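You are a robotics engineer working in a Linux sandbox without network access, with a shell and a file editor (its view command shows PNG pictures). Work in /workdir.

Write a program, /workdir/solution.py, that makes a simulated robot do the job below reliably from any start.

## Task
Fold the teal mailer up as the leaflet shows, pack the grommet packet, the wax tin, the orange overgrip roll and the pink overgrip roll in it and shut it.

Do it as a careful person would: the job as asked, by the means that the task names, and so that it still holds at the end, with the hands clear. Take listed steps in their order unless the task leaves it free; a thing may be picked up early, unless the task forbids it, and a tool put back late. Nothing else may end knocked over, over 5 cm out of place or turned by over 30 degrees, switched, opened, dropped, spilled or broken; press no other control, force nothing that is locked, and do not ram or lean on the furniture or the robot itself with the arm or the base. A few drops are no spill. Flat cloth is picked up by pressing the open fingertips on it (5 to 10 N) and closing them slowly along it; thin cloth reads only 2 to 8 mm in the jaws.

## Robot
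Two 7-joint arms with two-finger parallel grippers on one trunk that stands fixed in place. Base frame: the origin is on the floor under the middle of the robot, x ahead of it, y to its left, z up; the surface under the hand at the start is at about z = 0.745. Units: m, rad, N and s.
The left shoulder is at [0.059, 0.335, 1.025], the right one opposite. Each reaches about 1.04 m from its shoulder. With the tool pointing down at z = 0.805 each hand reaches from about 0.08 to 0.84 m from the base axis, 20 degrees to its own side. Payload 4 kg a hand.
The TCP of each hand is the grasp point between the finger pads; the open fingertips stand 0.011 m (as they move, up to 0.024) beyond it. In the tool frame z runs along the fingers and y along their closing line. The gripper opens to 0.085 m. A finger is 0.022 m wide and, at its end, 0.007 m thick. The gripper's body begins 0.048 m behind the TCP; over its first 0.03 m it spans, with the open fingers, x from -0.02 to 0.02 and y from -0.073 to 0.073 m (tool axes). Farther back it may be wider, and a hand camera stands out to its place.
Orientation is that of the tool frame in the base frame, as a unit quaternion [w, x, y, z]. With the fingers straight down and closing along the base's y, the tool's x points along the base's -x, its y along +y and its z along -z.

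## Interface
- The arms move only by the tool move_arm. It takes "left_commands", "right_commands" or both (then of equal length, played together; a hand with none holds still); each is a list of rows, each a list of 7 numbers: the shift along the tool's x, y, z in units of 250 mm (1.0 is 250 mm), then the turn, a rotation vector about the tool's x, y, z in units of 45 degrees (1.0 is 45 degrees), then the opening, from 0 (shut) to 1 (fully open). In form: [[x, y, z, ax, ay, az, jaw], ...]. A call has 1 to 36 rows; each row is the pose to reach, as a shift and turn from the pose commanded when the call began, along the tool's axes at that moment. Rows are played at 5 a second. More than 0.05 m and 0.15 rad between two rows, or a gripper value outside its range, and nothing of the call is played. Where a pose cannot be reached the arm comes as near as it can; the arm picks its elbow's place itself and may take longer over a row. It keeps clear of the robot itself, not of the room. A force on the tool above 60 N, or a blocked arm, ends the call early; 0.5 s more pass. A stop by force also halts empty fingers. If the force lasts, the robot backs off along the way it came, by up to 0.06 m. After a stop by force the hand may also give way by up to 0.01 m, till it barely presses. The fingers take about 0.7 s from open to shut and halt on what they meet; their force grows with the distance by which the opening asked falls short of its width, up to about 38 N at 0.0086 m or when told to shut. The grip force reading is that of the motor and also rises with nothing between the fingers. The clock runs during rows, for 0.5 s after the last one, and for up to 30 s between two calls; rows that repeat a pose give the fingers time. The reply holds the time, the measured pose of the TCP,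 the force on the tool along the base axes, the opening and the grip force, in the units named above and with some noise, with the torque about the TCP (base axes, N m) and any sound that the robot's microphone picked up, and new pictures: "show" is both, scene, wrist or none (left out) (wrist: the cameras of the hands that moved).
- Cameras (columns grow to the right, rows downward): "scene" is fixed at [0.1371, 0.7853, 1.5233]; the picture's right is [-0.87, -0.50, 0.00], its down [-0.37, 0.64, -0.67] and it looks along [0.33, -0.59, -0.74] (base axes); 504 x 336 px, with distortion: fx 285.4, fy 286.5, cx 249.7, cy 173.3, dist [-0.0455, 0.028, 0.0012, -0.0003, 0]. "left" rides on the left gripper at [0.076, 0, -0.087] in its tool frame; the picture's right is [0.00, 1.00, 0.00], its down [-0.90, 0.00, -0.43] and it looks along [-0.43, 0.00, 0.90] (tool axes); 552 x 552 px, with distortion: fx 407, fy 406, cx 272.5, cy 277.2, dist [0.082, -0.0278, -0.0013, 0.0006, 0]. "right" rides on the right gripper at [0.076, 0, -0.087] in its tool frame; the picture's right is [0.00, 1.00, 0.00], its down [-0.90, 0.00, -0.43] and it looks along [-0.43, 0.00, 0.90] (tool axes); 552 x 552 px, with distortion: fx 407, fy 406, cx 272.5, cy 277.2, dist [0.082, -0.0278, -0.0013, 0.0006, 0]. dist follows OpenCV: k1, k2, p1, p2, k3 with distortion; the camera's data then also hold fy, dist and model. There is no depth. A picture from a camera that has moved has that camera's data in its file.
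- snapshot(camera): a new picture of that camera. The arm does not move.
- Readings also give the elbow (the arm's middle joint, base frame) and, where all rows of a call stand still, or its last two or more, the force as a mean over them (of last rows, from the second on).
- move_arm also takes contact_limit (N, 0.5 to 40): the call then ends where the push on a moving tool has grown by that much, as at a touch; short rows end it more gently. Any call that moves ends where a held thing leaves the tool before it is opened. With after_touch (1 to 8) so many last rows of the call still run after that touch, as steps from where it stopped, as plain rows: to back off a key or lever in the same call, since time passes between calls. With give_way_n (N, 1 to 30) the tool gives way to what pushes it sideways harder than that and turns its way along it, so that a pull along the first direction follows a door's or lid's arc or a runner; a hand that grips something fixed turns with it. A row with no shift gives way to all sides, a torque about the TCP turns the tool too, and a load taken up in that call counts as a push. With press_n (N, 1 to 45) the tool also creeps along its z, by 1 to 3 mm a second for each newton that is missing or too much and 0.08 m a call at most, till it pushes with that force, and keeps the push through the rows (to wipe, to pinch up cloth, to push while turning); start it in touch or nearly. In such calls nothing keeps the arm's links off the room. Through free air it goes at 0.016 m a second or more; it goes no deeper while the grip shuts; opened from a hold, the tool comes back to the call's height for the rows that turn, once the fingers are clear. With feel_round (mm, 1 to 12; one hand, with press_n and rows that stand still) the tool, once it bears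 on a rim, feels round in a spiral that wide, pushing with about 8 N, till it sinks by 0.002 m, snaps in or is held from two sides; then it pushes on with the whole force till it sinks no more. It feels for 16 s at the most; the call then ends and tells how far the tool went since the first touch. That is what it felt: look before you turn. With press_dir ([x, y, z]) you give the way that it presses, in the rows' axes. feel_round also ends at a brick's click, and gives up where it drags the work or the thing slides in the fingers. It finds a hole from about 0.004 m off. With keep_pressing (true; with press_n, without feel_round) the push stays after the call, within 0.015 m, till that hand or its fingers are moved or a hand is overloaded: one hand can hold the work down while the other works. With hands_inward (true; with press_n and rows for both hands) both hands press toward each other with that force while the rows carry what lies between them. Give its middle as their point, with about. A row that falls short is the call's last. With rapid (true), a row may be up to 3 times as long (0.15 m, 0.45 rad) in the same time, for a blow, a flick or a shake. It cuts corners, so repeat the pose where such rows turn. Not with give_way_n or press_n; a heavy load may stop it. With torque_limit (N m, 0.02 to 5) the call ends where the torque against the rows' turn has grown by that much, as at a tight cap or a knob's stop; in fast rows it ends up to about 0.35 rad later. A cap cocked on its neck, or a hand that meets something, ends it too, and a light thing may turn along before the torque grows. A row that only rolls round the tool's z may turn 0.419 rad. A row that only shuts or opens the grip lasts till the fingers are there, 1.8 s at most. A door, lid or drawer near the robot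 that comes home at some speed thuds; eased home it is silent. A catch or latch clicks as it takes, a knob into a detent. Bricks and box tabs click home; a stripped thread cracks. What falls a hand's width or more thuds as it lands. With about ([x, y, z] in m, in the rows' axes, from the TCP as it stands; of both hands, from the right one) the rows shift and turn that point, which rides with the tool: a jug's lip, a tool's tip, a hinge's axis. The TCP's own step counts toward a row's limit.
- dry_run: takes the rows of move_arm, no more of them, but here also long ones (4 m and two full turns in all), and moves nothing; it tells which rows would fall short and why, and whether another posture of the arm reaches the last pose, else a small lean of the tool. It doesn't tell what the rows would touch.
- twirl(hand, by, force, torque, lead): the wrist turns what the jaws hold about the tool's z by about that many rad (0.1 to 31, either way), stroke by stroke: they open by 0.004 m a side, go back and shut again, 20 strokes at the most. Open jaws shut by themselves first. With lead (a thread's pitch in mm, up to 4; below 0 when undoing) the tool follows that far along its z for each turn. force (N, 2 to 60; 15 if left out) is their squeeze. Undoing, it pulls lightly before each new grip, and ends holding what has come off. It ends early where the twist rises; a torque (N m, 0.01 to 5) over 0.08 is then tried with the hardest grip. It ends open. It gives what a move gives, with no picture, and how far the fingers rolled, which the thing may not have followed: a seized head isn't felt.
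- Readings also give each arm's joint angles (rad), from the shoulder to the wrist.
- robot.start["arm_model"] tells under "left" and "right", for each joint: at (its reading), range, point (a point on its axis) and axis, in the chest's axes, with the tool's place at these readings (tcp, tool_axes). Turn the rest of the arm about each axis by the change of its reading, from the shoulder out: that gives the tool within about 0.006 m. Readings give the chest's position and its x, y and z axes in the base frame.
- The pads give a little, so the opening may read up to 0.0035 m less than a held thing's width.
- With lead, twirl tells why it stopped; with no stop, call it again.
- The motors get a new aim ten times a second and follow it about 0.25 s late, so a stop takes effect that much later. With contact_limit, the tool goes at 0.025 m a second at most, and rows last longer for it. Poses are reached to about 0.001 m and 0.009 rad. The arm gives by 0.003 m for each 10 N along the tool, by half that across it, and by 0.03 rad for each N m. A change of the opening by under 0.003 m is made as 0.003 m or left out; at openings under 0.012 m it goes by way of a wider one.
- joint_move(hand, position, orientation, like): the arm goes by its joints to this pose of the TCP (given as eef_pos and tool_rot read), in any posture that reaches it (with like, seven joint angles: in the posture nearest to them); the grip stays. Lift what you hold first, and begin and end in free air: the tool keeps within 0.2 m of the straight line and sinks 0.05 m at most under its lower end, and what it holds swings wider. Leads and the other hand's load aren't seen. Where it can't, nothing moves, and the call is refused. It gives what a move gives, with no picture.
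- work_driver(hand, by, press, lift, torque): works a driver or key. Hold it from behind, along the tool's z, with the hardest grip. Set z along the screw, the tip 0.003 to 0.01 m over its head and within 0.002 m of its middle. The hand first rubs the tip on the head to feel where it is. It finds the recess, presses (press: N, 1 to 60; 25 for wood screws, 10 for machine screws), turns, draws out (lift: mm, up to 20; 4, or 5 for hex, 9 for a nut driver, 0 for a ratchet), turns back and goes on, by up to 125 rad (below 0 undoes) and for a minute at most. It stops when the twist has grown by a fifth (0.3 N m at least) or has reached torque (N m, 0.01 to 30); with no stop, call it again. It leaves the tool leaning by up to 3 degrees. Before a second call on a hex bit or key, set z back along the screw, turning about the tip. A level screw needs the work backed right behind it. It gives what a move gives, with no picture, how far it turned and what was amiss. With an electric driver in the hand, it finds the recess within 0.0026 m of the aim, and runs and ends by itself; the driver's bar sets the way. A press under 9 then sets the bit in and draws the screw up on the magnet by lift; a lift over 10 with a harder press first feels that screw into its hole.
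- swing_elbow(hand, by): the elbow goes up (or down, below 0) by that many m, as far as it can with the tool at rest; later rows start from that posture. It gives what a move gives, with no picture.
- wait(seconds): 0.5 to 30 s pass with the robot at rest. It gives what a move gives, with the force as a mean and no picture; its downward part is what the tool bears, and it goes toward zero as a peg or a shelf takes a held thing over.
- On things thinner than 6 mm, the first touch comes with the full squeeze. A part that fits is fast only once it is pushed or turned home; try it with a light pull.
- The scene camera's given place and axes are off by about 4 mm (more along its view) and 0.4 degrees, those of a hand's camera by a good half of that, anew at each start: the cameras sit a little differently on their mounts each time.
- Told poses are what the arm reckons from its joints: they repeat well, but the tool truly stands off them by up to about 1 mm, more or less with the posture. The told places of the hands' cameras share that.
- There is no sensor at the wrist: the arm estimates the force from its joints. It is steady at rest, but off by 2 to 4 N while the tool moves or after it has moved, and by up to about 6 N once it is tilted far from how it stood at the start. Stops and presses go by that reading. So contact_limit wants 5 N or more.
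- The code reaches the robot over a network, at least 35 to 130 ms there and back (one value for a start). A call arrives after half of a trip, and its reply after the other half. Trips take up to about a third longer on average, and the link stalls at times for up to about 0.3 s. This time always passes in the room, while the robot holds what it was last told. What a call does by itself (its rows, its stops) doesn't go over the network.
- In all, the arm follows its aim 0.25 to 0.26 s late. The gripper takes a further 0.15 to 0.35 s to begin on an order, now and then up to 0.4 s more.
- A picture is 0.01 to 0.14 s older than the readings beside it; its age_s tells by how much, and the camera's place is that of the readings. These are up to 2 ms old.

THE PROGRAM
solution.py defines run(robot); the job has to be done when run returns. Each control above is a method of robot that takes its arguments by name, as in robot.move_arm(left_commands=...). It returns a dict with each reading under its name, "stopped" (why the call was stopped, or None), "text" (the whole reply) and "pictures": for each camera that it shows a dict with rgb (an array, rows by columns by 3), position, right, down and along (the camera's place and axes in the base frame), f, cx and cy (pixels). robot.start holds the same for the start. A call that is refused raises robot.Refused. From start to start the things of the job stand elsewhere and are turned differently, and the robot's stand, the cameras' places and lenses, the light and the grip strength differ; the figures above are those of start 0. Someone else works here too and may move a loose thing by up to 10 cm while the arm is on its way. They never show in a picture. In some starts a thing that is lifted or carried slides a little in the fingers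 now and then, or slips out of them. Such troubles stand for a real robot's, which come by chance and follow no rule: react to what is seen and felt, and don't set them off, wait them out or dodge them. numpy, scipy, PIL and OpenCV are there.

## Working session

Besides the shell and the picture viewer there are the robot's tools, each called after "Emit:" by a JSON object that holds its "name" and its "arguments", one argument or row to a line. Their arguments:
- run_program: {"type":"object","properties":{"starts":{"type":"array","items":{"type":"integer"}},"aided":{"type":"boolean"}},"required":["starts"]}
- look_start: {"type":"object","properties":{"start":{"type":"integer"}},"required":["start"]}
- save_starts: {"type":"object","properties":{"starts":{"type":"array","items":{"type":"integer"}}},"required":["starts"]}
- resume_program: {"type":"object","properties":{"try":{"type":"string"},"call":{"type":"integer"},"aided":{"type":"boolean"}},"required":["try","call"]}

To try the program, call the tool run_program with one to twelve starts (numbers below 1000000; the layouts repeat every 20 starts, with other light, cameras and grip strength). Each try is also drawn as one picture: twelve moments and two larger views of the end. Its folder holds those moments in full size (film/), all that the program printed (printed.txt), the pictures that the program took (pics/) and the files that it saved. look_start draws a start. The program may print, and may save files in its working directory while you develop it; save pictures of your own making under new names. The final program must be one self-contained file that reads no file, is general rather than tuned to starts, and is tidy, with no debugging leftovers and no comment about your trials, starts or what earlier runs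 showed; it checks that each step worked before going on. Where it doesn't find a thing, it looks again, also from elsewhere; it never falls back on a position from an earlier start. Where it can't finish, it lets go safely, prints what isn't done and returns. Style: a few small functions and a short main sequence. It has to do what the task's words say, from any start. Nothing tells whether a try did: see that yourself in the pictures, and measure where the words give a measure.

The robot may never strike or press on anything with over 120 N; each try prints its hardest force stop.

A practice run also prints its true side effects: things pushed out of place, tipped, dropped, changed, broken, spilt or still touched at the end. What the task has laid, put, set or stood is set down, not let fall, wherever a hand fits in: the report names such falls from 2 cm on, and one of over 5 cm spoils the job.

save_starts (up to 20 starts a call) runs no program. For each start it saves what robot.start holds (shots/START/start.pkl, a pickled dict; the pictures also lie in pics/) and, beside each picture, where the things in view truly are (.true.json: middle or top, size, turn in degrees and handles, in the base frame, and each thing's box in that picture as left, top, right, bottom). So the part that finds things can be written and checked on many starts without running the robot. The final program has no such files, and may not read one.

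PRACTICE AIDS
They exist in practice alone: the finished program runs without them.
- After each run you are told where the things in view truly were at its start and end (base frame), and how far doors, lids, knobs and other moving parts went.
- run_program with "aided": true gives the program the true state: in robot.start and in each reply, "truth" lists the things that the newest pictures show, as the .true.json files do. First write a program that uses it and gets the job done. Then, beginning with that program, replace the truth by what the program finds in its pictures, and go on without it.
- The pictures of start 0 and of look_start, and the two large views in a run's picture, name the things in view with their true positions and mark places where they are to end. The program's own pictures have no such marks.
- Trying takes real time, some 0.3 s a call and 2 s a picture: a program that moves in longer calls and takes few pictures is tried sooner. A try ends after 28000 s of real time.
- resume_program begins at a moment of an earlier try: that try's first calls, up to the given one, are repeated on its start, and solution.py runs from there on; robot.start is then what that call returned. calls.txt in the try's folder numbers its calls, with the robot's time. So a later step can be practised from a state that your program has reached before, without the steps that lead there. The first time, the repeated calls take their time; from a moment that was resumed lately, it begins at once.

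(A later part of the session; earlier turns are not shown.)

```bash
cd /workdir && cat src/4_rig.py
```

```text
# ---------------------------------------------------------------- the arms

POSTURE = [-0.2, 0.5, -0.7, 1.45, 0.3, 1.4, 2.5]


class Rig:
    """Moves the hands in the mailer's frame and keeps what is known of the mailer and the cameras."""

    def __init__(self, robot):
        self.robot, self.reply = robot, robot.start
        self.state = dict(FLAT)
        self.aims = {hand: self.reading(hand) for hand in SIDE}
        self.greys = {camera: table_grey(data["rgb"]) for camera, data in robot.start["pictures"].items()}
        self.expected, self.holds, self.packed, self.attempts = {}, {}, set(), Counter()
        self.sounds, self.warned = "", False

    def to_room(self, pose):
        frame = about(Z, self.state["yaw"])
        return Pose(frame.apply(pose.tip) + [self.state["x"], self.state["y"], 0], frame * pose.turn, pose.gap)

    def to_mailer(self, pose):
        frame = about(Z, -self.state["yaw"])
        return Pose(frame.apply(pose.tip - [self.state["x"], self.state["y"], 0]), frame * pose.turn, pose.gap)

    def reading(self, hand):
        """The hand's measured pose in the room."""
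        gap = np.clip(1000 * self.reply[SIDE[hand] + "_grip_width"], 0, 85)
        turn = Rotation.from_quat(np.roll(self.reply[SIDE[hand] + "_tool_rot"], -1))
        tcp = 1000 * np.array(self.reply[SIDE[hand] + "_eef_pos"]) - TABLE * Z
        return Pose(tcp, turn, gap).backed(-finger_reach(gap))

    def measured(self, hand):
        return self.to_mailer(self.reading(hand))

    def aimed(self, hand):
        return self.to_mailer(self.aims[hand])

    def push_up(self, hand):
        return self.reply[SIDE[hand] + "_ft_force"][2]

    def give(self, hand):
        """How far the arm has yielded to what the hand presses on."""
        return np.linalg.norm(self.reading(hand).tip - self.aims[hand].tip)

    def go(self, hand, *poses, **options):
        self.together({hand: poses}, **options)

    def together(self, paths, step=30, turn=7, **options):
        """Leads the hands through their poses in step with each other, in rows of at most that shift and turn."""
        paths = {hand: [self.aims[hand]] + [self.to_room(pose) for pose in path] for hand, path in paths.items()}
        rows = {hand: [] for hand in paths}
        for legs in zip(*(zip(path, path[1:]) for path in paths.values())):
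            size = max(max(np.linalg.norm(b.tip - a.tip) / step, np.degrees((a.turn.inv() * b.turn).magnitude()) / turn,
                           np.linalg.norm(b.backed(finger_reach(b.gap)).tip - a.backed(finger_reach(a.gap)).tip) / 45)
                       for a, b in legs)
            count = max(1, int(np.ceil(size - 1e-6)))
            for hand, (a, b) in zip(paths, legs):
                rows[hand] += [a.toward(b, k / count) for k in range(1, count + 1)]
        for first in range(0, len(next(iter(rows.values()))), 36):
            self.play({hand: poses[first:first + 36] for hand, poses in rows.items()}, **options)
            if self.reply["stopped"]:
                break

    def play(self, rows, **options):
        """One call of move_arm. Any stop but a touch that was asked for is a setback."""
        def row(start, pose):
            shift = pose.backed(finger_reach(pose.gap)).tip - start.backed(finger_reach(start.gap)).tip
            return [*(start.turn.inv().apply(shift) / 250).tolist(),
                    *((start.turn.inv() * pose.turn).as_rotvec() / (np.pi / 4)).tolist(), float(np.clip(pose.gap / 85, 0, 1))]
        commands = {SIDE[hand] + "_commands": [row(self.aims[hand], pose) for pose in poses] for hand, poses in rows.items()}
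        self.reply = self.robot.move_arm(**commands, **options)
        self.sounds += str(self.reply.get("heard") or "")
        self.aims.update({hand: poses[-1] for hand, poses in rows.items()})
        short = "out of reach" in self.reply["text"]
        if self.reply["stopped"] or short:
            self.aims = {hand: self.reading(hand) for hand in SIDE}
            self.holds = {}
            if short or "as much as was asked" not in self.reply["text"]:
                raise Setback(self.reply["stopped"] or "a pose was out of reach")

    def reset(self, hand, pose, like=None):
        """Goes to the pose by the joints, which also makes the commanded pose known exactly."""
        pose = self.to_room(pose).opened(self.aims[hand].gap)
        self.reply = self.robot.joint_move(
            hand=SIDE[hand], position=((pose.backed(finger_reach(pose.gap)).tip + TABLE * Z) / 1000).tolist(),
            orientation=np.roll(pose.turn.as_quat(), 1).tolist(), like=like or list(self.reply[SIDE[hand] + "_joint angles"]))
        self.aims[hand] = self.reading(hand) if self.reply["stopped"] else pose

    def picture(self, camera):
        return Picture(camera, self.robot.snapshot(camera=camera)["pictures"][camera], self.greys[camera])


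# ---------------------------------------------------------------- moves that many steps share

DOWN = tilt(0, 0)
HOME = {LEFT: viewing([0, 20, 50], 410, tilt(-26, -12, 0.6 * X - Y)), RIGHT: viewing([0, 20, 50], 410, tilt(26, -12))}


def travel(rig, paths):
    rig.together(paths, step=45, turn=8)


def pictures_from(rig, poses):
    """Brings the hands to rest at these poses and returns their cameras' pictures."""
    travel(rig, {hand: [pose] for hand, pose in poses.items()})
    for hand, pose in poses.items():
        rig.reset(hand, pose)
    return [rig.picture(SIDE[hand]) for hand in poses]


def unwind(rig):
    """Brings both arms to the posture from which the wrists can turn inward."""
    for hand in sorted(SIDE, key=lambda hand: -rig.reply[SIDE[hand] + "_joint angles"][6]):
        for x, z in ((0, 300), (-60, 360), (60, 330)):
            with suppress(rig.robot.Refused):
                rig.reset(hand, Pose([190 + 230 * hand, 30 + x, z], DOWN), POSTURE)
                break


def survey(rig):
    """Finds the flat blank and, from its outline in several views, how the cameras sit on their mounts."""
    views = [{hand: viewing([0, 70, 0], 450, tilt(30 * hand, -6, -hand * X)) for hand in SIDE},
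             {hand: viewing([0, 40, 0], 430, tilt(41 * hand, -7, -hand * X - 0.4 * Y)) for hand in SIDE}, HOME]
    unwind(rig)
    for _ in range(3):
        pictures = []
        for poses in views:
            pictures += pictures_from(rig, poses)
            if poses is views[0] or agreement(rig.state, pictures) < 0.3:
                rig.state = fit(search(rig.state, pictures), pictures, PLACE)
        rig.state = fit(rig.state, pictures, PLACE | MOUNTS)
        if min(agreement(rig.state, [picture]) for picture in pictures) > 0.75:
            return
    raise Setback("the flat mailer is not to be seen")


def look(rig):
    """Measures the mailer's place and angles from the home poses, starting from what the last step should have done."""
    hinges = [name for name in HINGES if name in rig.expected and "ear" not in name]
    spreads = PLACE | dict.fromkeys(HINGES, 1.5) | dict.fromkeys(hinges, 10)
    guesses = [rig.state | rig.expected, rig.state]
    rig.state, rig.expected = guesses[0], {}
    for _ in range(3):
        pictures = pictures_from(rig, HOME)
        fits = [fit(guess, pictures, spreads) for guess in guesses]
        if max(agreement(state, pictures) for state in fits) < 0.8:
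            fits += [fit(search(guess, pictures, hinges), pictures, spreads) for guess in guesses]
        best = max(fits, key=lambda state: agreement(state, pictures))
        shift = np.hypot(best["x"] - rig.state["x"], best["y"] - rig.state["y"])
        rig.state, guesses = best, [best]
        if agreement(best, pictures) > 0.6 and shift < 60:
            return
    raise Setback("the mailer is not to be seen as it should be")


def check_place(rig):
    """A last look before touching the mailer, in case it has been moved. It never warns twice running."""
    pictures = [rig.picture(camera) for camera in ("scene", *SIDE.values())]
    found = search(rig.state, pictures)
    gain = (cover(found, pictures) - cover(rig.state, pictures)) / (1 + sum(picture.teal.sum() for picture in pictures))
    rig.warned = not rig.warned and gain > 0.05 and np.hypot(found["x"] - rig.state["x"], found["y"] - rig.state["y"]) > 15
    if rig.warned:
        rig.expected = {name: found[name] for name in PLACE}
        raise Setback("the mailer seems to have been moved")


def hold(rig, hand, pose, force, slant=0.25):
    """Holds the mailer down: the shut fingers are aimed as far into it as gives the force."""
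    rig.go(hand, pose.moved(z=12), pose.moved(z=7), pose.moved(z=2))
    free, way, depth = rig.push_up(hand), unit(-slant * pose.turn.apply(Z) * [1, 1, 0] - Z), 9
    rig.holds[hand] = pose
    for _ in range(4):
        rig.go(hand, *[pose.moved(*depth * way)] * 2, step=3)
        felt = rig.push_up(hand) - free
        last, depth = depth, min(32, 2 + (depth - 2) * min(2.6, force / max(felt, 1)))
        if abs(felt - force) < 0.11 * force or depth == last:
            break
    if felt < force / 2:
        raise Setback("the holding hand met nothing")


def release(rig, hand):
    pose = rig.holds.pop(hand, rig.aimed(hand))
    rig.go(hand, pose, pose.moved(z=10), step=8)
    travel(rig, {hand: [pose.backed(50).moved(z=50)]})


def on_floor(side, x=33, y=-5, backward=0, elevation=62):
    """Where a hand holds the mailer's floor, leaning out to its own side."""
    return touching(np.array([side * x, y, 3]), Z, lean(side, backward, elevation))


def above(pose):
    return [pose.backed(70).moved(z=70), pose.moved(z=35)]


def pinch(rig, paths):
    """Leads the open fingers along the paths and shuts them on the card."""
    rig.together(paths, step=15)
    rig.together({hand: [path[-1].opened(0)] * 2 for hand, path in paths.items()})
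    if not all(0.6 < rig.measured(hand).gap < 14 for hand in paths):
        raise Setback("the fingers missed the card")


def back_off(rig):
    """Lets go of whatever is touched and draws both hands back."""
    for hand in SIDE:
        pose = rig.measured(hand)
        if pose.tip[2] < 260:
            pose = pose.opened(pose.gap if hand in rig.holds else min(85, pose.gap + 14))
            for goal in (pose, pose.backed(70), pose.backed(90).moved(z=60)):
                with suppress(Setback):
                    rig.go(hand, goal, goal, step=15)
    rig.holds = {}
```

```bash
cd /workdir && cat src/5_fold.py
```

```text
# ---------------------------------------------------------------- folding

def lift_flap(rig, hand, held, edge, outward, turn, radius, give):
    """Creases a flap that lies flat and gets a fingertip under it, while the other hand holds the mailer.

    The fingertip is pressed against the flap's edge till the arm gives by so much, and lifts the edge by friction.
    Returns the function that gives the fingertip's poses on the flap's arc.
    """
    beside = Pose(np.array(edge) + 16.5 * outward, turn)
    travel(rig, {hand: above(beside), -hand: above(held)})
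    check_place(rig)
    hold(rig, -hand, held, 29 + 1.2 * give)
    rig.go(hand, beside.moved(z=5))
    rig.go(hand, beside.moved(z=-3), step=2)
    pose, push = beside.moved(*-outward).moved(z=rig.measured(hand).tip[2] - 0.3), give + 4
    rig.go(hand, pose)
    for _ in range(4):
        pose = pose.moved(*-push * outward)
        rig.go(hand, pose, step=3)
        push = give - (rig.measured(hand).tip - pose.tip) @ outward
        if push < 0.8:
            break

    def arc(angle, farther=0, lower=0):
        spoke = swing(outward, Z, angle)[0] * (radius + farther)
        return Pose(pose.tip * [1, 1, 0] - radius * outward + spoke - lower * Z, turn)
    rig.go(hand, *map(arc, range(2, 47, 2)))
    rig.go(hand, arc(46, 10), arc(25, 18, 8), arc(13, 18, 9), step=8)
    return arc


def lift_wing(rig):
    """Stands the lid's left wing up, as a handle."""
    rig.expected = {"left wing": 37}
    held = on_floor(RIGHT, 25, 200, -20, 58)
    arc = lift_flap(rig, LEFT, held, [-145.5, 210, 0], -X, tilt(0, 0, X), 48, 5.5)
    rig.go(LEFT, *(arc(angle, 4, 10) for angle in range(18, 79, 5)))
    rig.go(LEFT, arc(50, 14, 0), arc(50, 14, 0).moved(-20, 0, 60), step=15)
    release(rig, RIGHT)


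def wing_handle(back, wing, out=23, gap=0, lid=0, pitch=0):
    """The left hand's grip on the left wing, from the side."""
    panel = wing_panel(lid_panel(lid, back), LEFT, wing)
    return Pose(panel.at(out, 50), aim(-panel.along - pitch * panel.across, panel.across), gap)


def fold_back(rig):
    """Swings the lid forward by its wing, which creases the back wall. The wing ends bent back, clear of the side wall."""
    rig.expected = {"back": 62, "lid": 0, "left wing": -10}
    start, held = rig.state["back"], on_floor(RIGHT, -20, -10, -25, 58)

    def forward(back):
        return wing_handle(back, np.interp(back, [20, 45, 70, 90, 115, 145], [45, 42, 32, 22, 0, -32]))

    def backward(back, **options):
        return wing_handle(back, np.interp(back, [70, 145], [-6, -32]), pitch=(145 - back) / 400, **options)
    wing = rig.state["left wing"] + 6
    waiting = wing_handle(start, wing, 80, 38)
    travel(rig, {LEFT: [waiting.moved(z=90), waiting], RIGHT: above(held)})
    check_place(rig)
    hold(rig, RIGHT, held, 36)
    pinch(rig, {LEFT: [wing_handle(start, wing, gap=38)]})
    rig.go(LEFT, *map(forward, np.linspace(start, 95, 20)))
    release(rig, RIGHT)
    travel(rig, {RIGHT: [HOME[RIGHT].moved(80, -60, -60)]})
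    rig.go(LEFT, *map(forward, range(100, 146, 5)), *map(backward, range(140, 69, -5)))
    rig.go(LEFT, *[backward(70, gap=34)] * 3, backward(70, gap=34).backed(62))


def drag(rig, place):
    """Slides the mailer to that place, by the left wall once it stands and by the wing before that."""
    rig.expected = dict(zip(PLACE, place))
    if locked(rig.state, LEFT):
        grip = Pose([-100, 0, 37], DOWN)
    else:
        grip = wing_handle(rig.state["back"], rig.state["left wing"], lid=rig.state["lid"], pitch=0.2)
    travel(rig, {LEFT: [grip.backed(70).moved(z=50).opened(36), grip.backed(60).opened(36)]})
    check_place(rig)
    pinch(rig, {LEFT: [grip.opened(36)]})
    start = rig.to_room(grip.moved(z=1.5))
    rig.state = rig.state | rig.expected
    start, end = rig.to_mailer(start), grip.moved(z=1.5)
    rig.together({LEFT: [start, end, grip], RIGHT: [rig.aimed(RIGHT), HOME[RIGHT], HOME[RIGHT]]}, step=15, turn=3)
    rig.go(LEFT, *[grip.opened(36)] * 3, grip.backed(65).opened(36))


def fold_front(rig):
    """Creases the front wall."""
    rig.expected = {"front": 71}

    def pushing(angle, clear=0):
        wall = end_wall(-1, angle)
        return touching(wall.at(50, 30, -1.5 - clear), -wall.normal, tilt(min(20, (angle - 80) / 1.5), 0))
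    arc = lift_flap(rig, RIGHT, on_floor(LEFT, -15, 20, 0, 55), [30, -128.5, 0], -Y, DOWN, 61.5, 12)
    rig.go(RIGHT, *(arc(angle, 5.5, 10) for angle in range(18, 79, 5)))
    rig.go(RIGHT, *map(pushing, [*range(85, 151, 5), *range(140, 79, -10)]), pushing(70, 5), pushing(65, 20))
    travel(rig, {RIGHT: [pushing(65, 20).moved(60, 0, 90)]})
    release(rig, LEFT)


def pushing_ear(side, end, wall, angle, clear=0):
    ear = ear_panel(end_wall(end, wall), side, angle)
    point = ear.at(np.interp(angle, [0, 90], [44, 48]), np.interp(angle, [0, 45, 100, 150], [33, 30, 20, 8]), -1.5 - clear)
    return touching(point, -ear.normal, lean(side, end * np.interp(angle, [0, 40, 150], [10, 5, -30]),
                                             np.interp(angle, [0, 150], [40, 52]), end * np.interp(angle, [0, 60], [-20, 0])))


def fold_ears(rig, side):
    """Creases the two ears of one side inward."""
    rig.expected = {f"{SIDE[side]} back ear": 80, f"{SIDE[side]} front ear": 80, "back": rig.state["back"] - 2,
                    "front": rig.state["front"] - 2}
    held = on_floor(-side)
    for end, wall in ((1, "back"), (-1, "front")):
        pushing = partial(pushing_ear, side, end, rig.state[wall])
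        first = pushing(0, 12)
        approach = [Pose([side * 195, 0.8 * first.tip[1], 100], first.turn), first.moved(side * 40, end * 8, 15)]
        if -side not in rig.holds:
            travel(rig, {side: approach, -side: above(held)})
            check_place(rig)
            hold(rig, -side, held, 34)
        else:
            travel(rig, {side: approach})
        rig.go(side, first, *map(pushing, np.linspace(0, 157, 25)))
        rig.go(side, *map(pushing, range(140, 69, -10)), pushing(62, 10), pushing(62, 10).moved(side * 20, 0, 60))
    travel(rig, {side: [HOME[side]]})
    release(rig, -side)


def on_ridge(side, y=0, z=66):
    return Pose([side * 97, y, z], DOWN)


def stand_side(rig, side):
    """Creases one side's outer wall, so that it stands half up."""
    names = [f"{SIDE[side]} {part}" for part in ("outer", "top", "inner")]
    rig.expected = dict(zip(names, (43, 1, 17)))
    turn, held = tilt(0, 0, -side * X), on_floor(-side)

    def lifting(outer, inner):
        wall = side_wall(side, outer, 0.4 * min(inner, 30), inner - 0.4 * min(inner, 30))[2]
        return Pose(wall.at(61.5, 0, -1.5) + [side * 8, 0, -10], turn)

    def pushing(angle, clear=0):
        wall = side_wall(side, angle, 0, 0)[0]
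        return touching(wall.at(np.interp(angle, [30, 60], [57, 52]), 0, -1.5 - clear), -wall.normal,
                        lean(side, 0, np.interp(angle, [30, 92], [25, 39])))
    if side_wall(side, *(rig.state[name] for name in names))[2].at(61.5)[2] < 15:
        lift_flap(rig, side, held, [side * 234.5, 0, 0], side * X, turn, 65, 6.5)
    else:
        travel(rig, {side: above(Pose([side * 262, 0, 0], turn)), -side: above(held)})
        check_place(rig)
        hold(rig, -side, held, 34)
    rig.go(side, *(lifting(*bend) for bend in ((2, 13), (10, 22), (18, 28), (34, 36), (48, 42), (57, 45))), step=6)
    rig.go(side, lifting(44, 36), lifting(28, 20), Pose([side * 245, 0, 75], turn), step=12)
    travel(rig, {side: [pushing(30).moved(side * 100, 0, 40), pushing(30).moved(side * 50, 0, 14)]})
    rig.go(side, *map(pushing, np.linspace(30, 93, 14)), step=10)
    rig.go(side, *map(pushing, np.linspace(93, 40, 7)), pushing(33, 8), step=12)
    travel(rig, {side: [pushing(33, 8).moved(side * 75, 0, 35), pushing(33, 8).moved(side * 85, 0, 130)]})
    release(rig, -side)


def pressing_ears(side, back, front, part, lower):
    """Open fingers on the tips of one side's ears, which tip the end walls that part of the way to upright."""
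    def tips(part):
        return [ear_panel(end_wall(end, angle + (91 - angle) * min(part, 1)), side, 80).at(52, 50)
                for end, angle in ((1, back), (-1, front))]
    return Pose(np.mean(tips(part), axis=0) - lower * Z, tilt(side * 7, 0, -side * X), np.subtract(*tips(part + 0.06))[1] - 13)


def rolling(side, outer, top, inner, spot, elevation=None, gap=None, clear=0, lower=0):
    """Open fingers astride a side: the upper one on the inner wall, that far from its crease, the lower on the outer."""
    first, _, wall = side_wall(side, outer, top, inner)
    point = wall.at(spot, 0, -1.5)
    if elevation is None:
        span = point - first.at(30, 0, -1.5)
        elevation, gap = np.degrees(np.arctan2(-side * span[0], span[2])), np.linalg.norm(span) - 1
    back, up = swing(side * X, Z, elevation)
    point = point - wall.normal * (clear + max(0, 6.5 * up @ wall.normal, (12.5 * up + 6 * back) @ wall.normal))
    return Pose(point - up * gap / 2 - lower * Z, aim(-back, -Y), gap)


def hold_by_ears(rig, side):
    """Holds the mailer down by the ears of one side, which also brings the end walls upright."""
    pressing = partial(pressing_ears, side, rig.state["back"], rig.state["front"])
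    rig.go(side, pressing(0, -10), step=15)
    rig.go(side, *(pressing(part, 2 + 3 * part) for part in np.linspace(0, 1, 18)), pressing(1, 19), step=3)
    rig.holds[side] = pressing(1, 0)
    if rig.give(side) < 6:
        raise Setback("the fingers missed the ears")


def raise_side(rig, side):
    """Pushes the outer wall upright, while the other hand holds the mailer."""
    keys = between((43, 3, 16, 28, 20), (62, 4, 19, 29, 28), (80, 5, 21, 30, 36), (89, 8, 24, 32, 46), steps=5)
    outer, second = rig.state[SIDE[side] + " outer"], locked(rig.state, -side)
    first = rolling(side, min(outer, 43), 3, 16, 14, 28, 20, clear=12)
    approach = [first.moved(side * 65, 0, 70), first.moved(side * 40, 0, 22)]
    waiting = pressing_ears(-side, rig.state["back"], rig.state["front"], 0, -30)
    travel(rig, {side: approach, -side: above(on_floor(-side)) if second else [waiting.moved(z=40), waiting]})
    check_place(rig)
    rig.go(side, first, rolling(side, outer - 3, 3, 16, 14, 28, 20), step=10)
    if second:
        hold(rig, -side, on_floor(-side), 36)
    else:
        hold_by_ears(rig, -side)
    rig.go(side, *(rolling(side, *key[:3], V['d'], *key[3:]) for key in keys), step=6, turn=3)


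def roll_side(rig, side):
    """Rolls one side's inner wall over the ears and down, and presses its tabs into the slots."""
    rig.expected = {"back": 90, "front": 90} | {f"{SIDE[side]} {part}": 90 for part in
                                                 ("outer", "top", "inner", "back ear", "front ear")}
    raise_side(rig, side)
    creasing = between((89, 8, 24, 0), (91, 20, 35, 1), (91, 50, 42, 4), (91, 80, 42, 8), (91, 100, 22, 16))
    rig.go(side, *(rolling(side, *key[:3], V['d'], 32, 46, lower=key[3]) for key in creasing[1:]), step=4, turn=3)
    if rig.give(side) < 4:
        raise Setback("the fingers missed the side wall")
    rig.go(side, rolling(side, 90, 90, 30, V['d'], 32, 46), rolling(side, 88, 60, 22, V['d'], 32, 46, clear=3),
           rolling(side, 87, 60, 20, 38, clear=4), step=6, turn=3)
    bends = between((87, 60, 20), (89, 70, 35), (90, 80, 55), (90, 76, 72))
    rig.go(side, *(rolling(side, *key, 38) for key in bends[1:]), step=6, turn=3)
    rig.sounds = ""
    with suppress(Setback):
        rig.go(side, *(Pose([side * (104.7 - max(gap, 9.4) / 2), 0, 36 - gap / 9], DOWN, gap) for gap in (26, 22, 18, 14, V['g'], V['g'])))
    rig.go(side, *[on_ridge(side, z=36).moved(side * 3).opened(40)] * 3, on_ridge(side, z=88).opened(40))
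    for y in (0, -35, 30):
        rig.go(side, *[on_ridge(side, y, 86)] * 2, on_ridge(side, y, 74))
        rig.go(side, on_ridge(side, y, 52), step=3)
        rig.go(side, on_ridge(side, y, 86), step=12)
        if rig.sounds.count("click") >= 2:
            break
    travel(rig, {side: [on_ridge(side, -20, 150).moved(side * 60)]})
    release(rig, -side)
```

```bash
cd /workdir && cat src/3_vision.py
```

```text
# ---------------------------------------------------------------- seeing the mailer

MOUNTS = {f"{camera} camera {k}": spread for camera in SIDE.values() for k, spread in enumerate((2, 2, 3, .25, .25, .25))}
FLAT = dict.fromkeys(HINGES + list(MOUNTS), 0.0) | {"x": 410.0, "y": 220.0, "yaw": -90.0}
PLACE = {"x": 40, "y": 40, "yaw": 15}
PANEL_ENDS = np.cumsum([len(panel.outline) for panel in mailer_panels(FLAT)])


def edge_weights():
    """The matrix that turns the panels' corners into points all along their edges."""
    corners = mailer_shape(FLAT)[0]
    return np.vstack([np.linspace(a, b, int(np.linalg.norm((a - b) @ corners) / 5) + 3)[1:-1]
                      for panel in np.split(np.eye(len(corners)), PANEL_ENDS[:-1])
                      for a, b in zip(panel, np.roll(panel, 1, axis=0))])


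EDGES = edge_weights()


def disc(radius):
    return cv2.getStructuringElement(cv2.MORPH_ELLIPSE, (2 * radius + 1,) * 2)


def despeckled(mask, radius):
    return cv2.morphologyEx(np.uint8(mask), cv2.MORPH_OPEN, disc(radius)) > 0


def widened(mask, radius):
    return cv2.dilate(np.uint8(mask), disc(radius)) > 0


def edge_distance(mask):
    """Each pixel's distance from the mask's edge, negative inside. Narrow slits don't count."""
    mask = cv2.morphologyEx(np.uint8(mask), cv2.MORPH_CLOSE, disc(3))
    outside, inside = (cv2.distanceTransform(m, cv2.DIST_L2, 5) for m in (1 - mask, mask))
    return cv2.GaussianBlur(np.clip(np.where(mask, 0.5 - inside, outside - 0.5), -300, 300), (0, 0), 0.8)


def sample(image, pixels):
    return map_coordinates(image, pixels[:, ::-1].T, order=1)


def table_grey(rgb):
    """How a camera renders the grey of the table, which fills much of this picture."""
    pixels = rgb[::4, ::4].reshape(-1, 3)
    grey = pixels[(pixels.min(1) > 60) & (pixels.max(1) < 1.45 * pixels.min(1))]
    return np.float32(np.median(grey, axis=0) if len(grey) > 200 else 160)


class Picture:
    """A picture freed of distortion and cast, with its teal part and the part that no black gripper hides."""

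    def __init__(self, camera, data, grey):
        self.camera = camera
        self.place = 1000 * np.array(data["position"]) - TABLE * Z
        self.axes = np.array([data["right"], data["down"], data["along"]])
        self.lens = np.array([[data["f"], 0, data["cx"]], [0, data["fy"], data["cy"]], [0, 0, 1]])
        plain = cv2.undistort(np.float32(data["rgb"]), self.lens, np.array(data["dist"]))
        self.rgb = cv2.GaussianBlur(plain, (0, 0), 0.8) / grey
        red, green, blue = np.moveaxis(self.rgb, 2, 0)
        tint = (green + blue) / 2 - red
        self.teal = widened(despeckled(tint > 0.4 * red + 0.05, 1), 2) & (tint > cv2.dilate(tint, disc(2)) / 2)
        dark = despeckled((self.rgb.max(2) < 0.36) & ~self.teal, 2)
        dark[[0, -1]] = dark[:, [0, -1]] = True
        self.clear = ~widened(dark, 7)
        self.distance = edge_distance(self.teal)

    def mounted(self, state):
        """The camera's true place and axes."""
        error = [state.get(f"{self.camera} camera {k}", 0.0) for k in range(6)]
        return self.place + error[:3] @ self.axes, Rotation.from_rotvec(np.radians(error[3:])).as_matrix() @ self.axes

    def pixels(self, state, points):
        place, axes = self.mounted(state)
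        seen = (points - place) @ (self.lens @ axes).T
        return seen[:, :2] / np.maximum(seen[:, 2:], 20)

    def points(self, state, pixels, height):
        """Where the pixels' rays meet the level plane of that height."""
        place, axes = self.mounted(state)
        rays = np.column_stack([pixels, np.ones(len(pixels))]) @ np.linalg.inv(self.lens @ axes).T
        return place + rays * (height - place[2]) / np.minimum(rays[:, 2:], -1e-3)

    def facing(self, shape):
        """The corners of the faces that are turned to the camera; the cut edges are not teal."""
        corners, normals = shape
        return corners + 1.5 * normals * np.sign(np.sum((self.place - corners) * normals, axis=1, keepdims=True))

    def covered(self, state, shape):
        """The part of the picture that the mailer covers."""
        mask = np.zeros(self.teal.shape, np.uint8)
        for face in np.split(np.int32(np.round(16 * self.pixels(state, self.facing(shape)))), PANEL_ENDS[:-1]):
            cv2.fillPoly(mask, [face], 1, shift=4)
        return mask > 0

    def outline(self, state, shape):
        """The edge points that are seen on the mailer's outline."""
        pixels = self.pixels(state, EDGES @ self.facing(shape))
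        outside = sample(edge_distance(self.covered(state, shape)), pixels) > -1.1
        return EDGES[outside & (sample(np.float32(self.clear), pixels) > 0.99)]


def outlines(state, pictures):
    shape = mailer_shape(state)
    return {picture: picture.outline(state, shape) for picture in pictures}


def misses(state, chosen):
    """By how many pixels each chosen point of the outline misses the edge of the teal."""
    shape = mailer_shape(state)
    return np.concatenate([sample(picture.distance, picture.pixels(state, edges @ picture.facing(shape)))
                           for picture, edges in chosen.items()])


def agreement(state, pictures):
    """The part of the mailer's outline that is found in the pictures."""
    miss = misses(state, outlines(state, pictures))
    return np.sum(np.abs(miss) < 2) / max(len(miss), 50)


def cover(state, pictures):
    """How much more teal than else the mailer would cover in the pictures."""
    shape = mailer_shape(state)
    return sum(2 * p.teal[seen].sum() - seen.sum() for p in pictures for seen in [p.covered(state, shape) & p.clear])


def fit(state, pictures, spreads):
    """The nearby state that fits the pictures best. spreads names what may change, and by about how much."""
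    def changed(change):
        return state | {name: state[name] + spreads[name] * c for name, c in zip(spreads, change)}
    change, each = np.zeros(len(spreads)), np.eye(len(spreads))
    for tolerance in (20, 14, 10, 7, 5, 3.5, 2.5, 2, 1.5, 1.5):
        chosen = outlines(changed(change), pictures)
        miss = misses(changed(change), chosen)
        slopes = np.array([(misses(changed(change + 0.01 * one), chosen) - miss) / 0.01 for one in each])
        weighted = slopes / (1 + (miss / tolerance) ** 2) ** 2 / (3 * tolerance) ** 2
        change -= np.linalg.solve(weighted @ slopes.T + each, weighted @ miss + change)
    return changed(change)


def search(state, pictures, hinges=()):
    """The state that covers the teal best, of places all round this one and of all angles of the hinges named."""
    for shift, turn in ((50, 15), (20, 6)):
        state = max((state | {"x": state["x"] + shift * i, "y": state["y"] + shift * j, "yaw": state["yaw"] + turn * k}
                     for i, j, k in product(range(-3, 4), range(-3, 4), range(-2, 3))), key=lambda s: cover(s, pictures))
        for hinge in hinges:
            angles = sorted(range(0, 101, 10), key=lambda angle: abs(angle - state[hinge]))
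            state = max((state | {hinge: float(angle)} for angle in angles), key=lambda s: cover(s, pictures))
    return state


# ---------------------------------------------------------------- seeing the things

Thing = namedtuple("Thing", "name width height least zones")
GRID = np.mgrid[-44:45, -44:45]


def ring(inner, outer):
    return (np.hypot(*GRID) >= inner) & (np.hypot(*GRID) < outer)


def patch(left, right, start, end):
    return (GRID[0] >= left) & (GRID[0] <= right) & (GRID[1] >= start) & (GRID[1] <= end)


def roll(colour):
    zones = [(ring(7.5, 22), colour, 1), (ring(0, 7), colour, 0), (ring(22, 27), colour, 0)]
    return Thing(colour + " overgrip roll", 44, 26, 0.5, zones)


# A thing is known by the zones of its top: each has a colour (1) or lacks it (0). least is the likeness it needs.
PACKET = Thing("grommet packet", 40, 22, 0.6, [
    (patch(-19, 19, -29, 13), "cream", 1), (patch(-18, 18, 17, 28), "black", 1), (patch(-20, 20, -35, -31), "cream", 0),
    (patch(-25, -21, -30, 14), "cream", 0), (patch(21, 25, -30, 14), "cream", 0), (patch(-20, 20, 15, 28), "cream", 0)])
TIN = Thing("wax tin", 49, 21, 0.4, [
    (ring(0, 20), "wine", 1), *((ring(21, 24.5) & (half > 8), "gold", 1) for half in (*GRID, *-GRID))])
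THINGS = {thing.name: thing for thing in (PACKET, TIN, roll("orange"), roll("pink"))}


def colours(rgb):
    """Masks of the colours that the things and their board have. Of a colour, only the lit upper faces count."""
    red, green, blue = np.moveaxis(rgb + 0.02, 2, 0)
    reddish, yellowish, light = (red - green) / (red + green), (green - blue) / (green + blue), rgb.max(2)

    def lit(mask, part):
        return mask & (light > part * cv2.dilate(light * mask, np.ones((41, 41))))

    def unlettered(mask):
        return cv2.morphologyEx(np.uint8(mask), cv2.MORPH_CLOSE, disc(4)) > 0
    plain = (np.abs(reddish) < 0.08) & (np.abs(yellowish) < 0.09)
    return {"orange": lit((reddish > 0.2) & (yellowish > 0.22), 0.75), "pink": lit((reddish > 0.14) & (yellowish < -0.07), 0.75),
            "cream": unlettered(lit(plain & (light > 0.6), 0.84)), "black": unlettered(plain & ~lit(plain, 0.68)),
            "wine": (reddish > 0.01) & (yellowish > -0.08) & (yellowish < 0.06 + reddish / 6),
            "gold": (reddish > -0.06) & (yellowish > 0.04 + reddish / 3),
            "wood": (reddish > 0.05) & (reddish < 0.17) & (yellowish > 0.08)}


def likeness(thing, masks, yaw):
    """For each place of a plan view, how much it looks like the thing with that turn."""
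    turn, score = cv2.getRotationMatrix2D((44, 44), float(yaw), 1), 1
    for zone, colour, has in thing.zones:
        zone = cv2.warpAffine(np.float32(zone), turn, zone.shape)
        score = score * cv2.filter2D(np.float32(masks[colour] == has), -1, zone / zone.sum())
    return score


def locate(thing, picture, state, near=None):
    """The middle of the thing's underside and its turn, in the room; None if the picture does not show it."""
    middle, half = picture.points(state, [[276, 190]], 0)[0], int(0.7 * picture.place[2])
    x, y = np.mgrid[-half:half, -half:half] + middle[:2, None, None]
    plan = np.column_stack([x.ravel(), y.ravel(), np.full(x.size, thing.height + 6)])
    pixels = np.float32(picture.pixels(state, plan)).reshape(*x.shape, 2)
    masks, yaw = colours(cv2.remap(picture.rgb, pixels, None, cv2.INTER_LINEAR)), 0
    for turns in (range(0, 360, 15), range(-8, 9, 2)) if thing is PACKET else ():
        yaw = max((yaw + turn for turn in turns), key=lambda yaw: likeness(thing, masks, yaw).max())
    score = cv2.GaussianBlur(likeness(thing, masks, yaw), (0, 0), 1)
    if near is not None:
        score[np.hypot(x - near[0], y - near[1]) < 12] *= 1.6
    best = np.unravel_index(score.argmax(), score.shape)
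    if score[best] < thing.least:
        return None
    around = np.abs(np.hypot(x - x[best], y - y[best]) - 40) < 5
    base = 9 if masks["wood"][around].mean() > 0.35 else 0
    return Pose(picture.points(state, [pixels[best]], thing.height + base)[0] - thing.height * Z, about(Z, yaw))
```

```bash
cd /workdir && cat src/6_pack.py src/7_close.py src/8_main.py dev.py
```

```text
# ---------------------------------------------------------------- packing

SLOTS = dict(zip(THINGS, [(-32, -19), (32, 27), (32, -27), (-32, 38)]))
LOOKOUTS = [(400, -180), (400, 20), (560, -200), (300, -300), (560, 0), (280, 0), (480, -400)]
OVER_MAILER = viewing([0, -15, 20], 350, tilt(15, 0)).opened(60)
WATCHING = viewing([0, 20, 50], 430, tilt(-40, -12, X - 0.6 * Y))
RIGHT_SHOULDER = np.array([59, -335, 1025 - TABLE])


def sight(rig, thing, pose, near=None):
    """Where the right hand's camera sees the thing from that pose, or None."""
    picture, = pictures_from(rig, {RIGHT: pose})
    spot = locate(thing, picture, rig.state, near and rig.to_room(near).tip)
    return spot and rig.to_mailer(spot)


def find(rig, thing):
    """Looks for the thing from above, at one part of the table after another."""
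    targets = [rig.to_mailer(Pose([x, y, 20], about(Z, -90) * DOWN)) for x, y in LOOKOUTS]
    poses = [viewing(target.tip, 400, target.turn).opened(60) for target in targets]
    for pose in poses[:2] + [OVER_MAILER] + poses[2:]:
        if spot := sight(rig, thing, pose):
            return spot
    raise Setback(f"the {thing.name} is not to be seen")


def inside(spot):
    return np.all(np.abs(spot.tip[:2]) < [93, 65])


def in_tray(x, y, gap=0):
    """A grip on the mailer's floor, leaning so that the hand clears both the front wall and the lid."""
    return Pose([x, y, 13], tilt(0, -np.interp(y, [-43, -27, 38], [0, 3, 17])), gap)


def grips(rig, thing, spot):
    """The grips with which the right hand can take the thing where it stands, the handiest first."""
    gap, yaw = thing.width + 22, np.degrees(spot.turn.as_rotvec()[2])
    if inside(spot):
        fits = abs(spot.tip[0]) < 42 and (thing is not PACKET or abs(sin(yaw)) < 0.4)
        return [in_tray(*spot.tip[:2], gap - 10)] if fits else []
    turns = [(yaw + 165) % 180 - 165] if thing is PACKET else [-10, -55, -100, -145]
    poses = [Pose(spot.tip + 10 * Z, about(Z, turn) * in_tray(*SLOTS[thing.name]).turn, gap) for turn in turns]
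    return [pose for pose in poses if 265 < np.linalg.norm(rig.to_room(pose.backed(334)).tip - RIGHT_SHOULDER) < 725]


def holds_thing(rig, thing):
    return thing.width - 10 < rig.measured(RIGHT).gap < thing.width + 4


def pick_up(rig, thing, spot):
    """Takes the thing, after a close look has shown that it is still there. Each new attempt comes from another side."""
    attempt, rig.attempts[thing.name] = rig.attempts[thing.name], rig.attempts[thing.name] + 1
    for _ in range(4):
        if not (choice := grips(rig, thing, spot)):
            raise Setback(f"the {thing.name} is out of reach")
        grip = choice[attempt % len(choice)]
        last, spot = spot, sight(rig, thing, grip.backed(90), spot)
        if not spot:
            raise Setback(f"the {thing.name} is no longer where it was")
        if np.linalg.norm(spot.tip - last.tip) < 12:
            break
    choice = grips(rig, thing, spot) or [grip]
    grip = min(choice, key=lambda pose: (pose.turn.inv() * grip.turn).magnitude())
    rig.go(RIGHT, grip.backed(60), grip.backed(28))
    rig.go(RIGHT, grip, step=5, contact_limit=10)
    if rig.measured(RIGHT).tip[2] > grip.tip[2] + 4:
        raise Setback(f"something is in the way at the {thing.name}")
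    rig.go(RIGHT, *[grip.opened(thing.width - 12)] * 2)
    if not holds_thing(rig, thing):
        raise Setback(f"the fingers missed the {thing.name}")


def follow_mailer(rig):
    """Takes note of the mailer's place if it has been moved."""
    pictures = [rig.picture("left")]
    found = fit(search(rig.state, pictures), pictures, PLACE)
    if agreement(found, pictures) > max(0.6, agreement(rig.state, pictures) + 0.25):
        rig.state = found


def set_down(rig, thing, pose):
    """Lowers the thing till it stands, and lets go."""
    rig.go(RIGHT, pose.moved(z=-3), step=4, contact_limit=7)
    opened = rig.aimed(RIGHT).opened(thing.width + 7)
    rig.go(RIGHT, opened, opened)
    rig.go(RIGHT, opened.moved(z=30), Pose([*opened.tip[:2], 110], opened.turn, opened.gap), step=15)


def put_in(rig, thing):
    """Carries the thing to its slot, no higher than it must, and sets it down there."""
    held, slot = rig.aimed(RIGHT), in_tray(*SLOTS[thing.name], thing.width - 12)
    beside = Pose([175, slot.tip[1], 52], slot.turn, slot.gap)
    try:
        if inside(held):
            rig.go(RIGHT, held.moved(z=33), step=10)
        else:
            before = [Pose([side, -135, 52], held.turn, held.gap) for side in (held.tip[0], 175)] if held.tip[0] < 140 else []
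            rig.go(RIGHT, Pose([*held.tip[:2], 52], held.turn, held.gap), *before, beside, step=18)
            follow_mailer(rig)
            rig.go(RIGHT, beside, beside.moved(-30, 0, 38), slot.moved(z=77), step=18)
        rig.go(RIGHT, slot.moved(z=33), step=15)
    except Setback:
        if holds_thing(rig, thing):
            here = rig.aimed(RIGHT)
            set_down(rig, thing, Pose([*here.tip[:2], 10], here.turn, slot.gap))
        raise
    set_down(rig, thing, slot)


def pack(rig, name):
    """Puts one thing in its slot in the mailer and sees that it is there."""
    thing = THINGS[name]
    travel(rig, {LEFT: [WATCHING]})
    spot = find(rig, thing)
    for _ in range(3):
        if inside(spot) and not grips(rig, thing, spot):
            break
        pick_up(rig, thing, spot)
        put_in(rig, thing)
        spot = sight(rig, thing, OVER_MAILER, in_tray(*SLOTS[name]))
        if not spot or not inside(spot):
            raise Setback(f"the {name} is not in the mailer")
        if np.linalg.norm(spot.tip[:2] - SLOTS[name]) < 10:
            break
    rig.packed.add(name)


# ---------------------------------------------------------------- shutting

def wing_grip(side, lid, angle, along=87, gap=0):
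    """A wing taken from above, the fingers along the lid."""
    wing = wing_panel(lid_panel(lid), side, angle)
    return Pose(wing.at(35, along), aim(-wing.across, -wing.along), gap)


def tuck_grip(lid, angle, x=62, gap=0):
    """The tuck flap taken from its right end."""
    tuck = tuck_panel(lid_panel(lid), angle)
    return Pose(tuck.at(38, x), aim(-X, -tuck.along), gap)


def leave_wing(rig, side, lid):
    clear = wing_grip(side, lid, 89, 120, 15)
    rig.go(side, wing_grip(side, lid, 89), *[wing_grip(side, lid, 89, gap=15)] * 3)
    rig.go(side, clear, Pose(clear.moved(side * 80, 0, 20).tip, wing_grip(side, lid - 15, 89).turn, 15), step=15)


def hold_left_wall(rig):
    held = touching(np.array([-108, 40, 64.5]), Z, tilt(-15, 8, X))
    travel(rig, {LEFT: [Pose([-185, 10, 160], tilt(-15, -5, X + Y)), held.moved(-15, 0, 52), held.moved(z=17)]})
    hold(rig, LEFT, held, 30, 0)


def fold_lid(rig):
    """Folds both wings in, brings them inside the side walls with the lid, and creases the lid and the tuck flap."""
    rig.expected = {"lid": 40, "tuck": 44, "left wing": 87, "right wing": 87}
    lid, tuck = rig.state["lid"], rig.state["tuck"]
    wings = {side: rig.state[name + " wing"] for side, name in SIDE.items()}
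    waiting = {side: wing_grip(side, lid, wings[side], 140, 34) for side in SIDE}
    travel(rig, {side: [Pose([side * 170, -20, 225], DOWN, 34), waiting[side].moved(side * 25, -45, 12), waiting[side]]
                 for side in SIDE})
    check_place(rig)
    pinch(rig, {side: [wing_grip(side, lid, wings[side], gap=34)] for side in SIDE})
    rig.together({side: [wing_grip(side, *key) for key in between((lid, wings[side]), (lid, 95), steps=19)[1:]
                         + between((lid, 95), (27, 95), (42, 91), steps=7)[1:]] for side in SIDE})
    leave_wing(rig, RIGHT, 42)
    travel(rig, {RIGHT: [Pose([200, -60, 190], lean(RIGHT, 0, 50), 42), tuck_grip(42, tuck, 130, 42)]})
    pinch(rig, {RIGHT: [tuck_grip(42, tuck, gap=42)]})
    leave_wing(rig, LEFT, 42)
    hold_left_wall(rig)
    rig.go(RIGHT, *(tuck_grip(*key) for key in between((41, tuck), (72, 4), (42, 8), (44, 90), (40, 46), steps=11)[1:]))
    rig.go(RIGHT, *[tuck_grip(40, 46, gap=21)] * 3, tuck_grip(40, 46, 125, 21), step=15)
    travel(rig, {RIGHT: [Pose([190, -70, 220], lean(RIGHT, 0, 50))]})
    release(rig, LEFT)


def astride(lid, tuck, slope=None, gap=None, clear=0, on_lid=False):
    """Open fingers astride the lid's front edge, one on the tuck flap and one on the lid."""
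    front, back = tuck_panel(lid_panel(lid), tuck).at(35, 0, -1.5 - clear), lid_panel(lid).at(80, 0, -1.5)
    if slope is None:
        slope, gap = np.degrees(np.arctan2(*(back - front)[:0:-1])), np.linalg.norm(back - front)
    line, up = swing(Y, Z, slope)
    middle = back - line * gap / 2 if on_lid else front + line * gap / 2
    return Pose(middle + 3 * up, about(X, slope) * tilt(17, 0, -X), gap)


def shut_lid(rig):
    """Leads the tuck flap in behind the front wall and presses the lid down."""
    rig.expected = {"lid": 90, "tuck": 90, "left wing": 89, "right wing": 89}
    lid, tuck = min(rig.state["lid"], 44) - 1, rig.state["tuck"]
    first = astride(lid, tuck, -3, 75, clear=12)
    travel(rig, {RIGHT: [Pose([150, -70, 230], tilt(35, -5, 0.6 * Y - X), 42), first.moved(30, -10, 35)]})
    check_place(rig)
    hold_left_wall(rig)
    path = [astride(*key) for key in between((lid, tuck, -3, 75), (lid + 5, 72, 0, 70), (lid + 11, 96, 3, 60))]
    path += [astride(*key) for key in between((lid + 11, 96), (56, 111), (65, 111), (72, 109))[1:]]
    path += [astride(angle, 100, slope, gap, on_lid=True)
             for angle, slope, gap in between((72, 22, 55), (74, 18, 66), (82, 8, 70), (87, 3, 70))[1:]]
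    rig.go(RIGHT, first, *path, step=6)
    pressing = touching(lid_panel(90).at(108, 10, -1.5), Z, tilt(17, -5, -X))
    rig.go(RIGHT, path[-1].moved(z=45), *[pressing.moved(z=45)] * 3, pressing.moved(z=22))
    rig.go(RIGHT, pressing.moved(z=-8), step=3)
    rig.go(RIGHT, pressing.moved(z=15), pressing.moved(60, -20, 120), step=15)
    release(rig, LEFT)


# ---------------------------------------------------------------- the job

FOLDING_PLACE, PACKING_PLACE, SHUTTING_PLACE = (450, 315, -80), (440, 240, -82), (540, 165, -87)


def at(rig, place, *step):
    """The step if the mailer stands about at the place for it, else the drag that brings it there."""
    there = np.all(np.abs([rig.state[name] - wanted for name, wanted in zip(PLACE, place)]) < [20, 20, 7])
    return step if there else (drag, place)


def least_ear(rig, side):
    return min(rig.state[f"{SIDE[side]} {end} ear"] for end in ("back", "front"))


def back_wall(rig):
    if rig.state["back"] < 45:
        return (lift_wing,) if rig.state["left wing"] < 22 else (fold_back,)


def front_wall(rig):
    if rig.state["front"] < 50:
        return at(rig, FOLDING_PLACE, fold_front)


def ears(rig):
    for side in (RIGHT, LEFT):
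        if least_ear(rig, side) < 50:
            return at(rig, FOLDING_PLACE, fold_ears, side)


def side_walls(rig):
    for side in SIDE:
        if not locked(rig.state, side):
            return at(rig, FOLDING_PLACE, stand_side if rig.state[SIDE[side] + " outer"] < 30 else roll_side, side)


def packing(rig):
    if waiting := [name for name in THINGS if name not in rig.packed]:
        return at(rig, PACKING_PLACE, pack, min(waiting, key=lambda name: rig.attempts[name] // 2))


def shutting(rig):
    if rig.state["lid"] < 85:
        return at(rig, SHUTTING_PLACE, fold_lid if min(rig.state["lid"], rig.state["tuck"]) < 28 else shut_lid)


def carry_out(rig, stage):
    """Does the steps that the stage asks for till it asks for none, and looks after each what came of it."""
    tries = Counter()
    while step := stage(rig):
        tries[step] += 1
        if tries[step] > 5:
            raise Setback(f"the step '{step[0].__name__}' does not work")
        try:
            step[0](rig, *step[1:])
        except Setback as setback:
            print(f"Setback in '{step[0].__name__}': {setback}.")
            back_off(rig)
        look(rig)


def run(robot):
    rig, stages = Rig(robot), [back_wall, front_wall, ears, side_walls, packing, shutting]
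    try:
        survey(rig)
        while stages:
            carry_out(rig, stages[0])
            stages.pop(0)
        print("The mailer is folded, packed and shut.")
    except (Setback, robot.Refused) as setback:
        back_off(rig)
        print(f"Not done: {', '.join(stage.__name__.replace('_', ' ') for stage in stages)} ({setback}).")




# ================= dev logging
import inspect, json, time
np.set_printoptions(precision=1, suppress=True, linewidth=250)
LOG = open('log.txt', 'w'); CALLS = [0]; TRUTH = {}; RESUME = None; PACKED = []; STOP = None; SHOW = None
SHORT = {'back':'B','front':'F','lid':'L','tuck':'K'} | {f'{n} {p}': n[0]+q for n in SIDE.values() for p, q in zip(("back ear", "front ear", "wing", "outer", "top", "inner"), ('be','fe','W','O','T','I'))}
def say(*a): print(*a, file=LOG, flush=True)
def note_truth(reply):
    t = reply.get('truth') or []
    for x in (t['things'] if isinstance(t, dict) else t):
        n = x['name']
        if n == 'teal mailer': TRUTH.update(x=1000*x['centre'][0], y=1000*x['centre'][1], yaw=x['yaw'], tilt=x['tilt'])
        elif 'now' in x and n.startswith('teal mailer'):
            n = n[12:].replace('lid wing', 'wing').replace('wall top', 'top').replace(' wall', '').replace(' flap', ''); TRUTH[n] = x['now']
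        elif n.split()[-1] in ('roll', 'tin', 'packet'): TRUTH[n.split()[0]] = [round(1000*x['centre'][0]), round(1000*x['centre'][1]), round(1000*x['centre'][2]-745), x['yaw'], x['tilt']]
def true_line(): return ' '.join('%s=%.0f' % (SHORT.get(k, k), TRUTH[k]) for k in ['x', 'y', 'yaw', 'tilt'] + HINGES if abs(TRUTH.get(k, 0)) > .6)
def items():
    out = []
    for n in ('grommet', 'wax', 'orange', 'pink'):
        if n in TRUTH:
            t = TRUTH[n]; p = about(Z, -TRUTH['yaw']).apply([t[0]-TRUTH['x'], t[1]-TRUTH['y'], t[2]]); out.append('%s %.0f,%.0f,%.0f y%.0f t%.0f' % (n, *p, t[3]-TRUTH['yaw'], t[4]))
    return ' | '.join(out)
def where():
    f = [f for f in inspect.stack(0)[2:] if f.function not in ('play', 'together', 'go', 'travel', 'move_arm', 'reset', '<listcomp>', 'pictures_from')]
    return '%s:%d' % (f[0].function, f[0].lineno)
class Spy:
    def __init__(s, robot): s.r = robot; s.start = robot.start; s.Refused = robot.Refused; s.rig = None
    def move_arm(s, **k):
        w = where()
        if SHOW and w.split(':')[0] in SHOW: k['show'] = 'scene'
        o = s.r.move_arm(**k); CALLS[0] += 1; s.w = w; s.k = k; s.o = o
        return o
    def joint_move(s, **k):
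        CALLS[0] += 1; o = s.r.joint_move(**k)
        if CALLS[0] < 3 or o['stopped']: say('#%d joint_move' % CALLS[0], k['hand'], o['time'], o[k['hand']+'_joint angles'], o['stopped'])
        return o
    def snapshot(s, **k):
        CALLS[0] += 1; o = s.r.snapshot(**k); note_truth(o); return o
    def __getattr__(s, n): return getattr(s.r, n)
_play = Rig.play
def play(self, rows, **options):
    try: _play(self, rows, **options)
    finally:
        s = self.robot; o = self.reply; out = []
        for h in SIDE:
            if h in rows or h in self.holds:
                m = self.measured(h); a = self.to_mailer(rows[h][-1]) if h in rows else self.aimed(h); q = o[SIDE[h]+'_joint angles']
                out.append('%s%s' % (SIDE[h][0].upper(), '%s d%s g%.0f' % (m.tip.round().astype(int), m.tip-a.tip, m.gap) if h in rows else 'hold') + ' F%s' % about(Z, -self.state['yaw']).apply(o[SIDE[h]+'_ft_force']).round().astype(int) + (' q%s' % q if abs(q[6]) > 2.95 or abs(q[5]) > 1.95 or not .15 < q[3] < 2.45 else ''))
        extra = [l[:260] for l in o['text'].split('\n') if not l.startswith(('left_', 'right_', 'chest', 'time', 'left joints', 'right joints', 'truth', 'stops so far'))]
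        if s.k.get('show'): note_truth(o); extra.append('TRUE ' + true_line())
        say('#%d' % CALLS[0], s.w, *out, *extra)
Rig.play = play
def report(name, f):
    def g(rig, *a):
        if name == 'survey' and RESUME:
            rig.state = RESUME; rig.packed = set(PACKED)
            for c in ('scene', 'left', 'right'): rig.greys[c] = table_grey(rig.robot.snapshot(camera=c)['pictures'][c]['rgb'])
            return look(rig)
        t = time.process_time(); before = dict(rig.state); ex = dict(rig.expected)
        try: return f(rig, *a)
        finally:
            st = rig.state; d = ' '.join('%s%+.1f' % (SHORT.get(k, k), st[k]-TRUTH[k]) for k in ['x', 'y', 'yaw'] + HINGES if k in TRUTH and (k in PLACE or abs(st[k]-TRUTH[k]) > 2.5))
            say('==%s #%d t=%.0f cpu=%.1f' % (name, CALLS[0], rig.reply['time'], time.process_time()-t), 'TRUE', true_line(), '| ERR' if TRUTH else '', d if TRUTH else ' '.join('%s=%.0f' % (SHORT.get(k, k), st[k]) for k in ['x', 'y', 'yaw'] + HINGES if abs(st[k]) > 1))
            if 'x' in TRUTH and locked(st, RIGHT): say('   items', items())
            say('   joints', *[rig.reply[n+'_'+k] for n in SIDE.values() for k in ('joint angles', 'elbow')])
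            open('states.txt', 'a').write(json.dumps(dict(call=CALLS[0], name=name, before=before, expected=ex, state=st, truth=TRUTH)) + '\n')
            if STOP and STOP(rig): raise SystemExit
    return g
look = report('look', look); survey = report('survey', survey)
_sight = sight
def sight(rig, thing, pose, near=None):
    spot = _sight(rig, thing, pose, near); t = TRUTH.get(thing.name.split()[0]); r = spot and rig.to_room(spot)
    say('~~sight #%d' % CALLS[0], thing.name, r and (r.tip, round(np.degrees(r.turn.as_rotvec()[2]))), 'true', t, 'err', r and t and r.tip + thing.height / 2 * Z - t[:3])
    return spot
_back_off = back_off; SETBACKS = [0]; MAXSET = 2
def back_off(rig):
    _back_off(rig); SETBACKS[0] += 1
    if SETBACKS[0] == MAXSET: look(rig); raise SystemExit
_run = run
V = {}; VARIANTS = {}
def run(robot):
    note_truth(robot.start); V.update(VARIANTS.get(round(TRUTH.get('x', 0)), next(iter(VARIANTS.values()), {}))); say('variant', V)
    with suppress(SystemExit): _run(Spy(robot))
```

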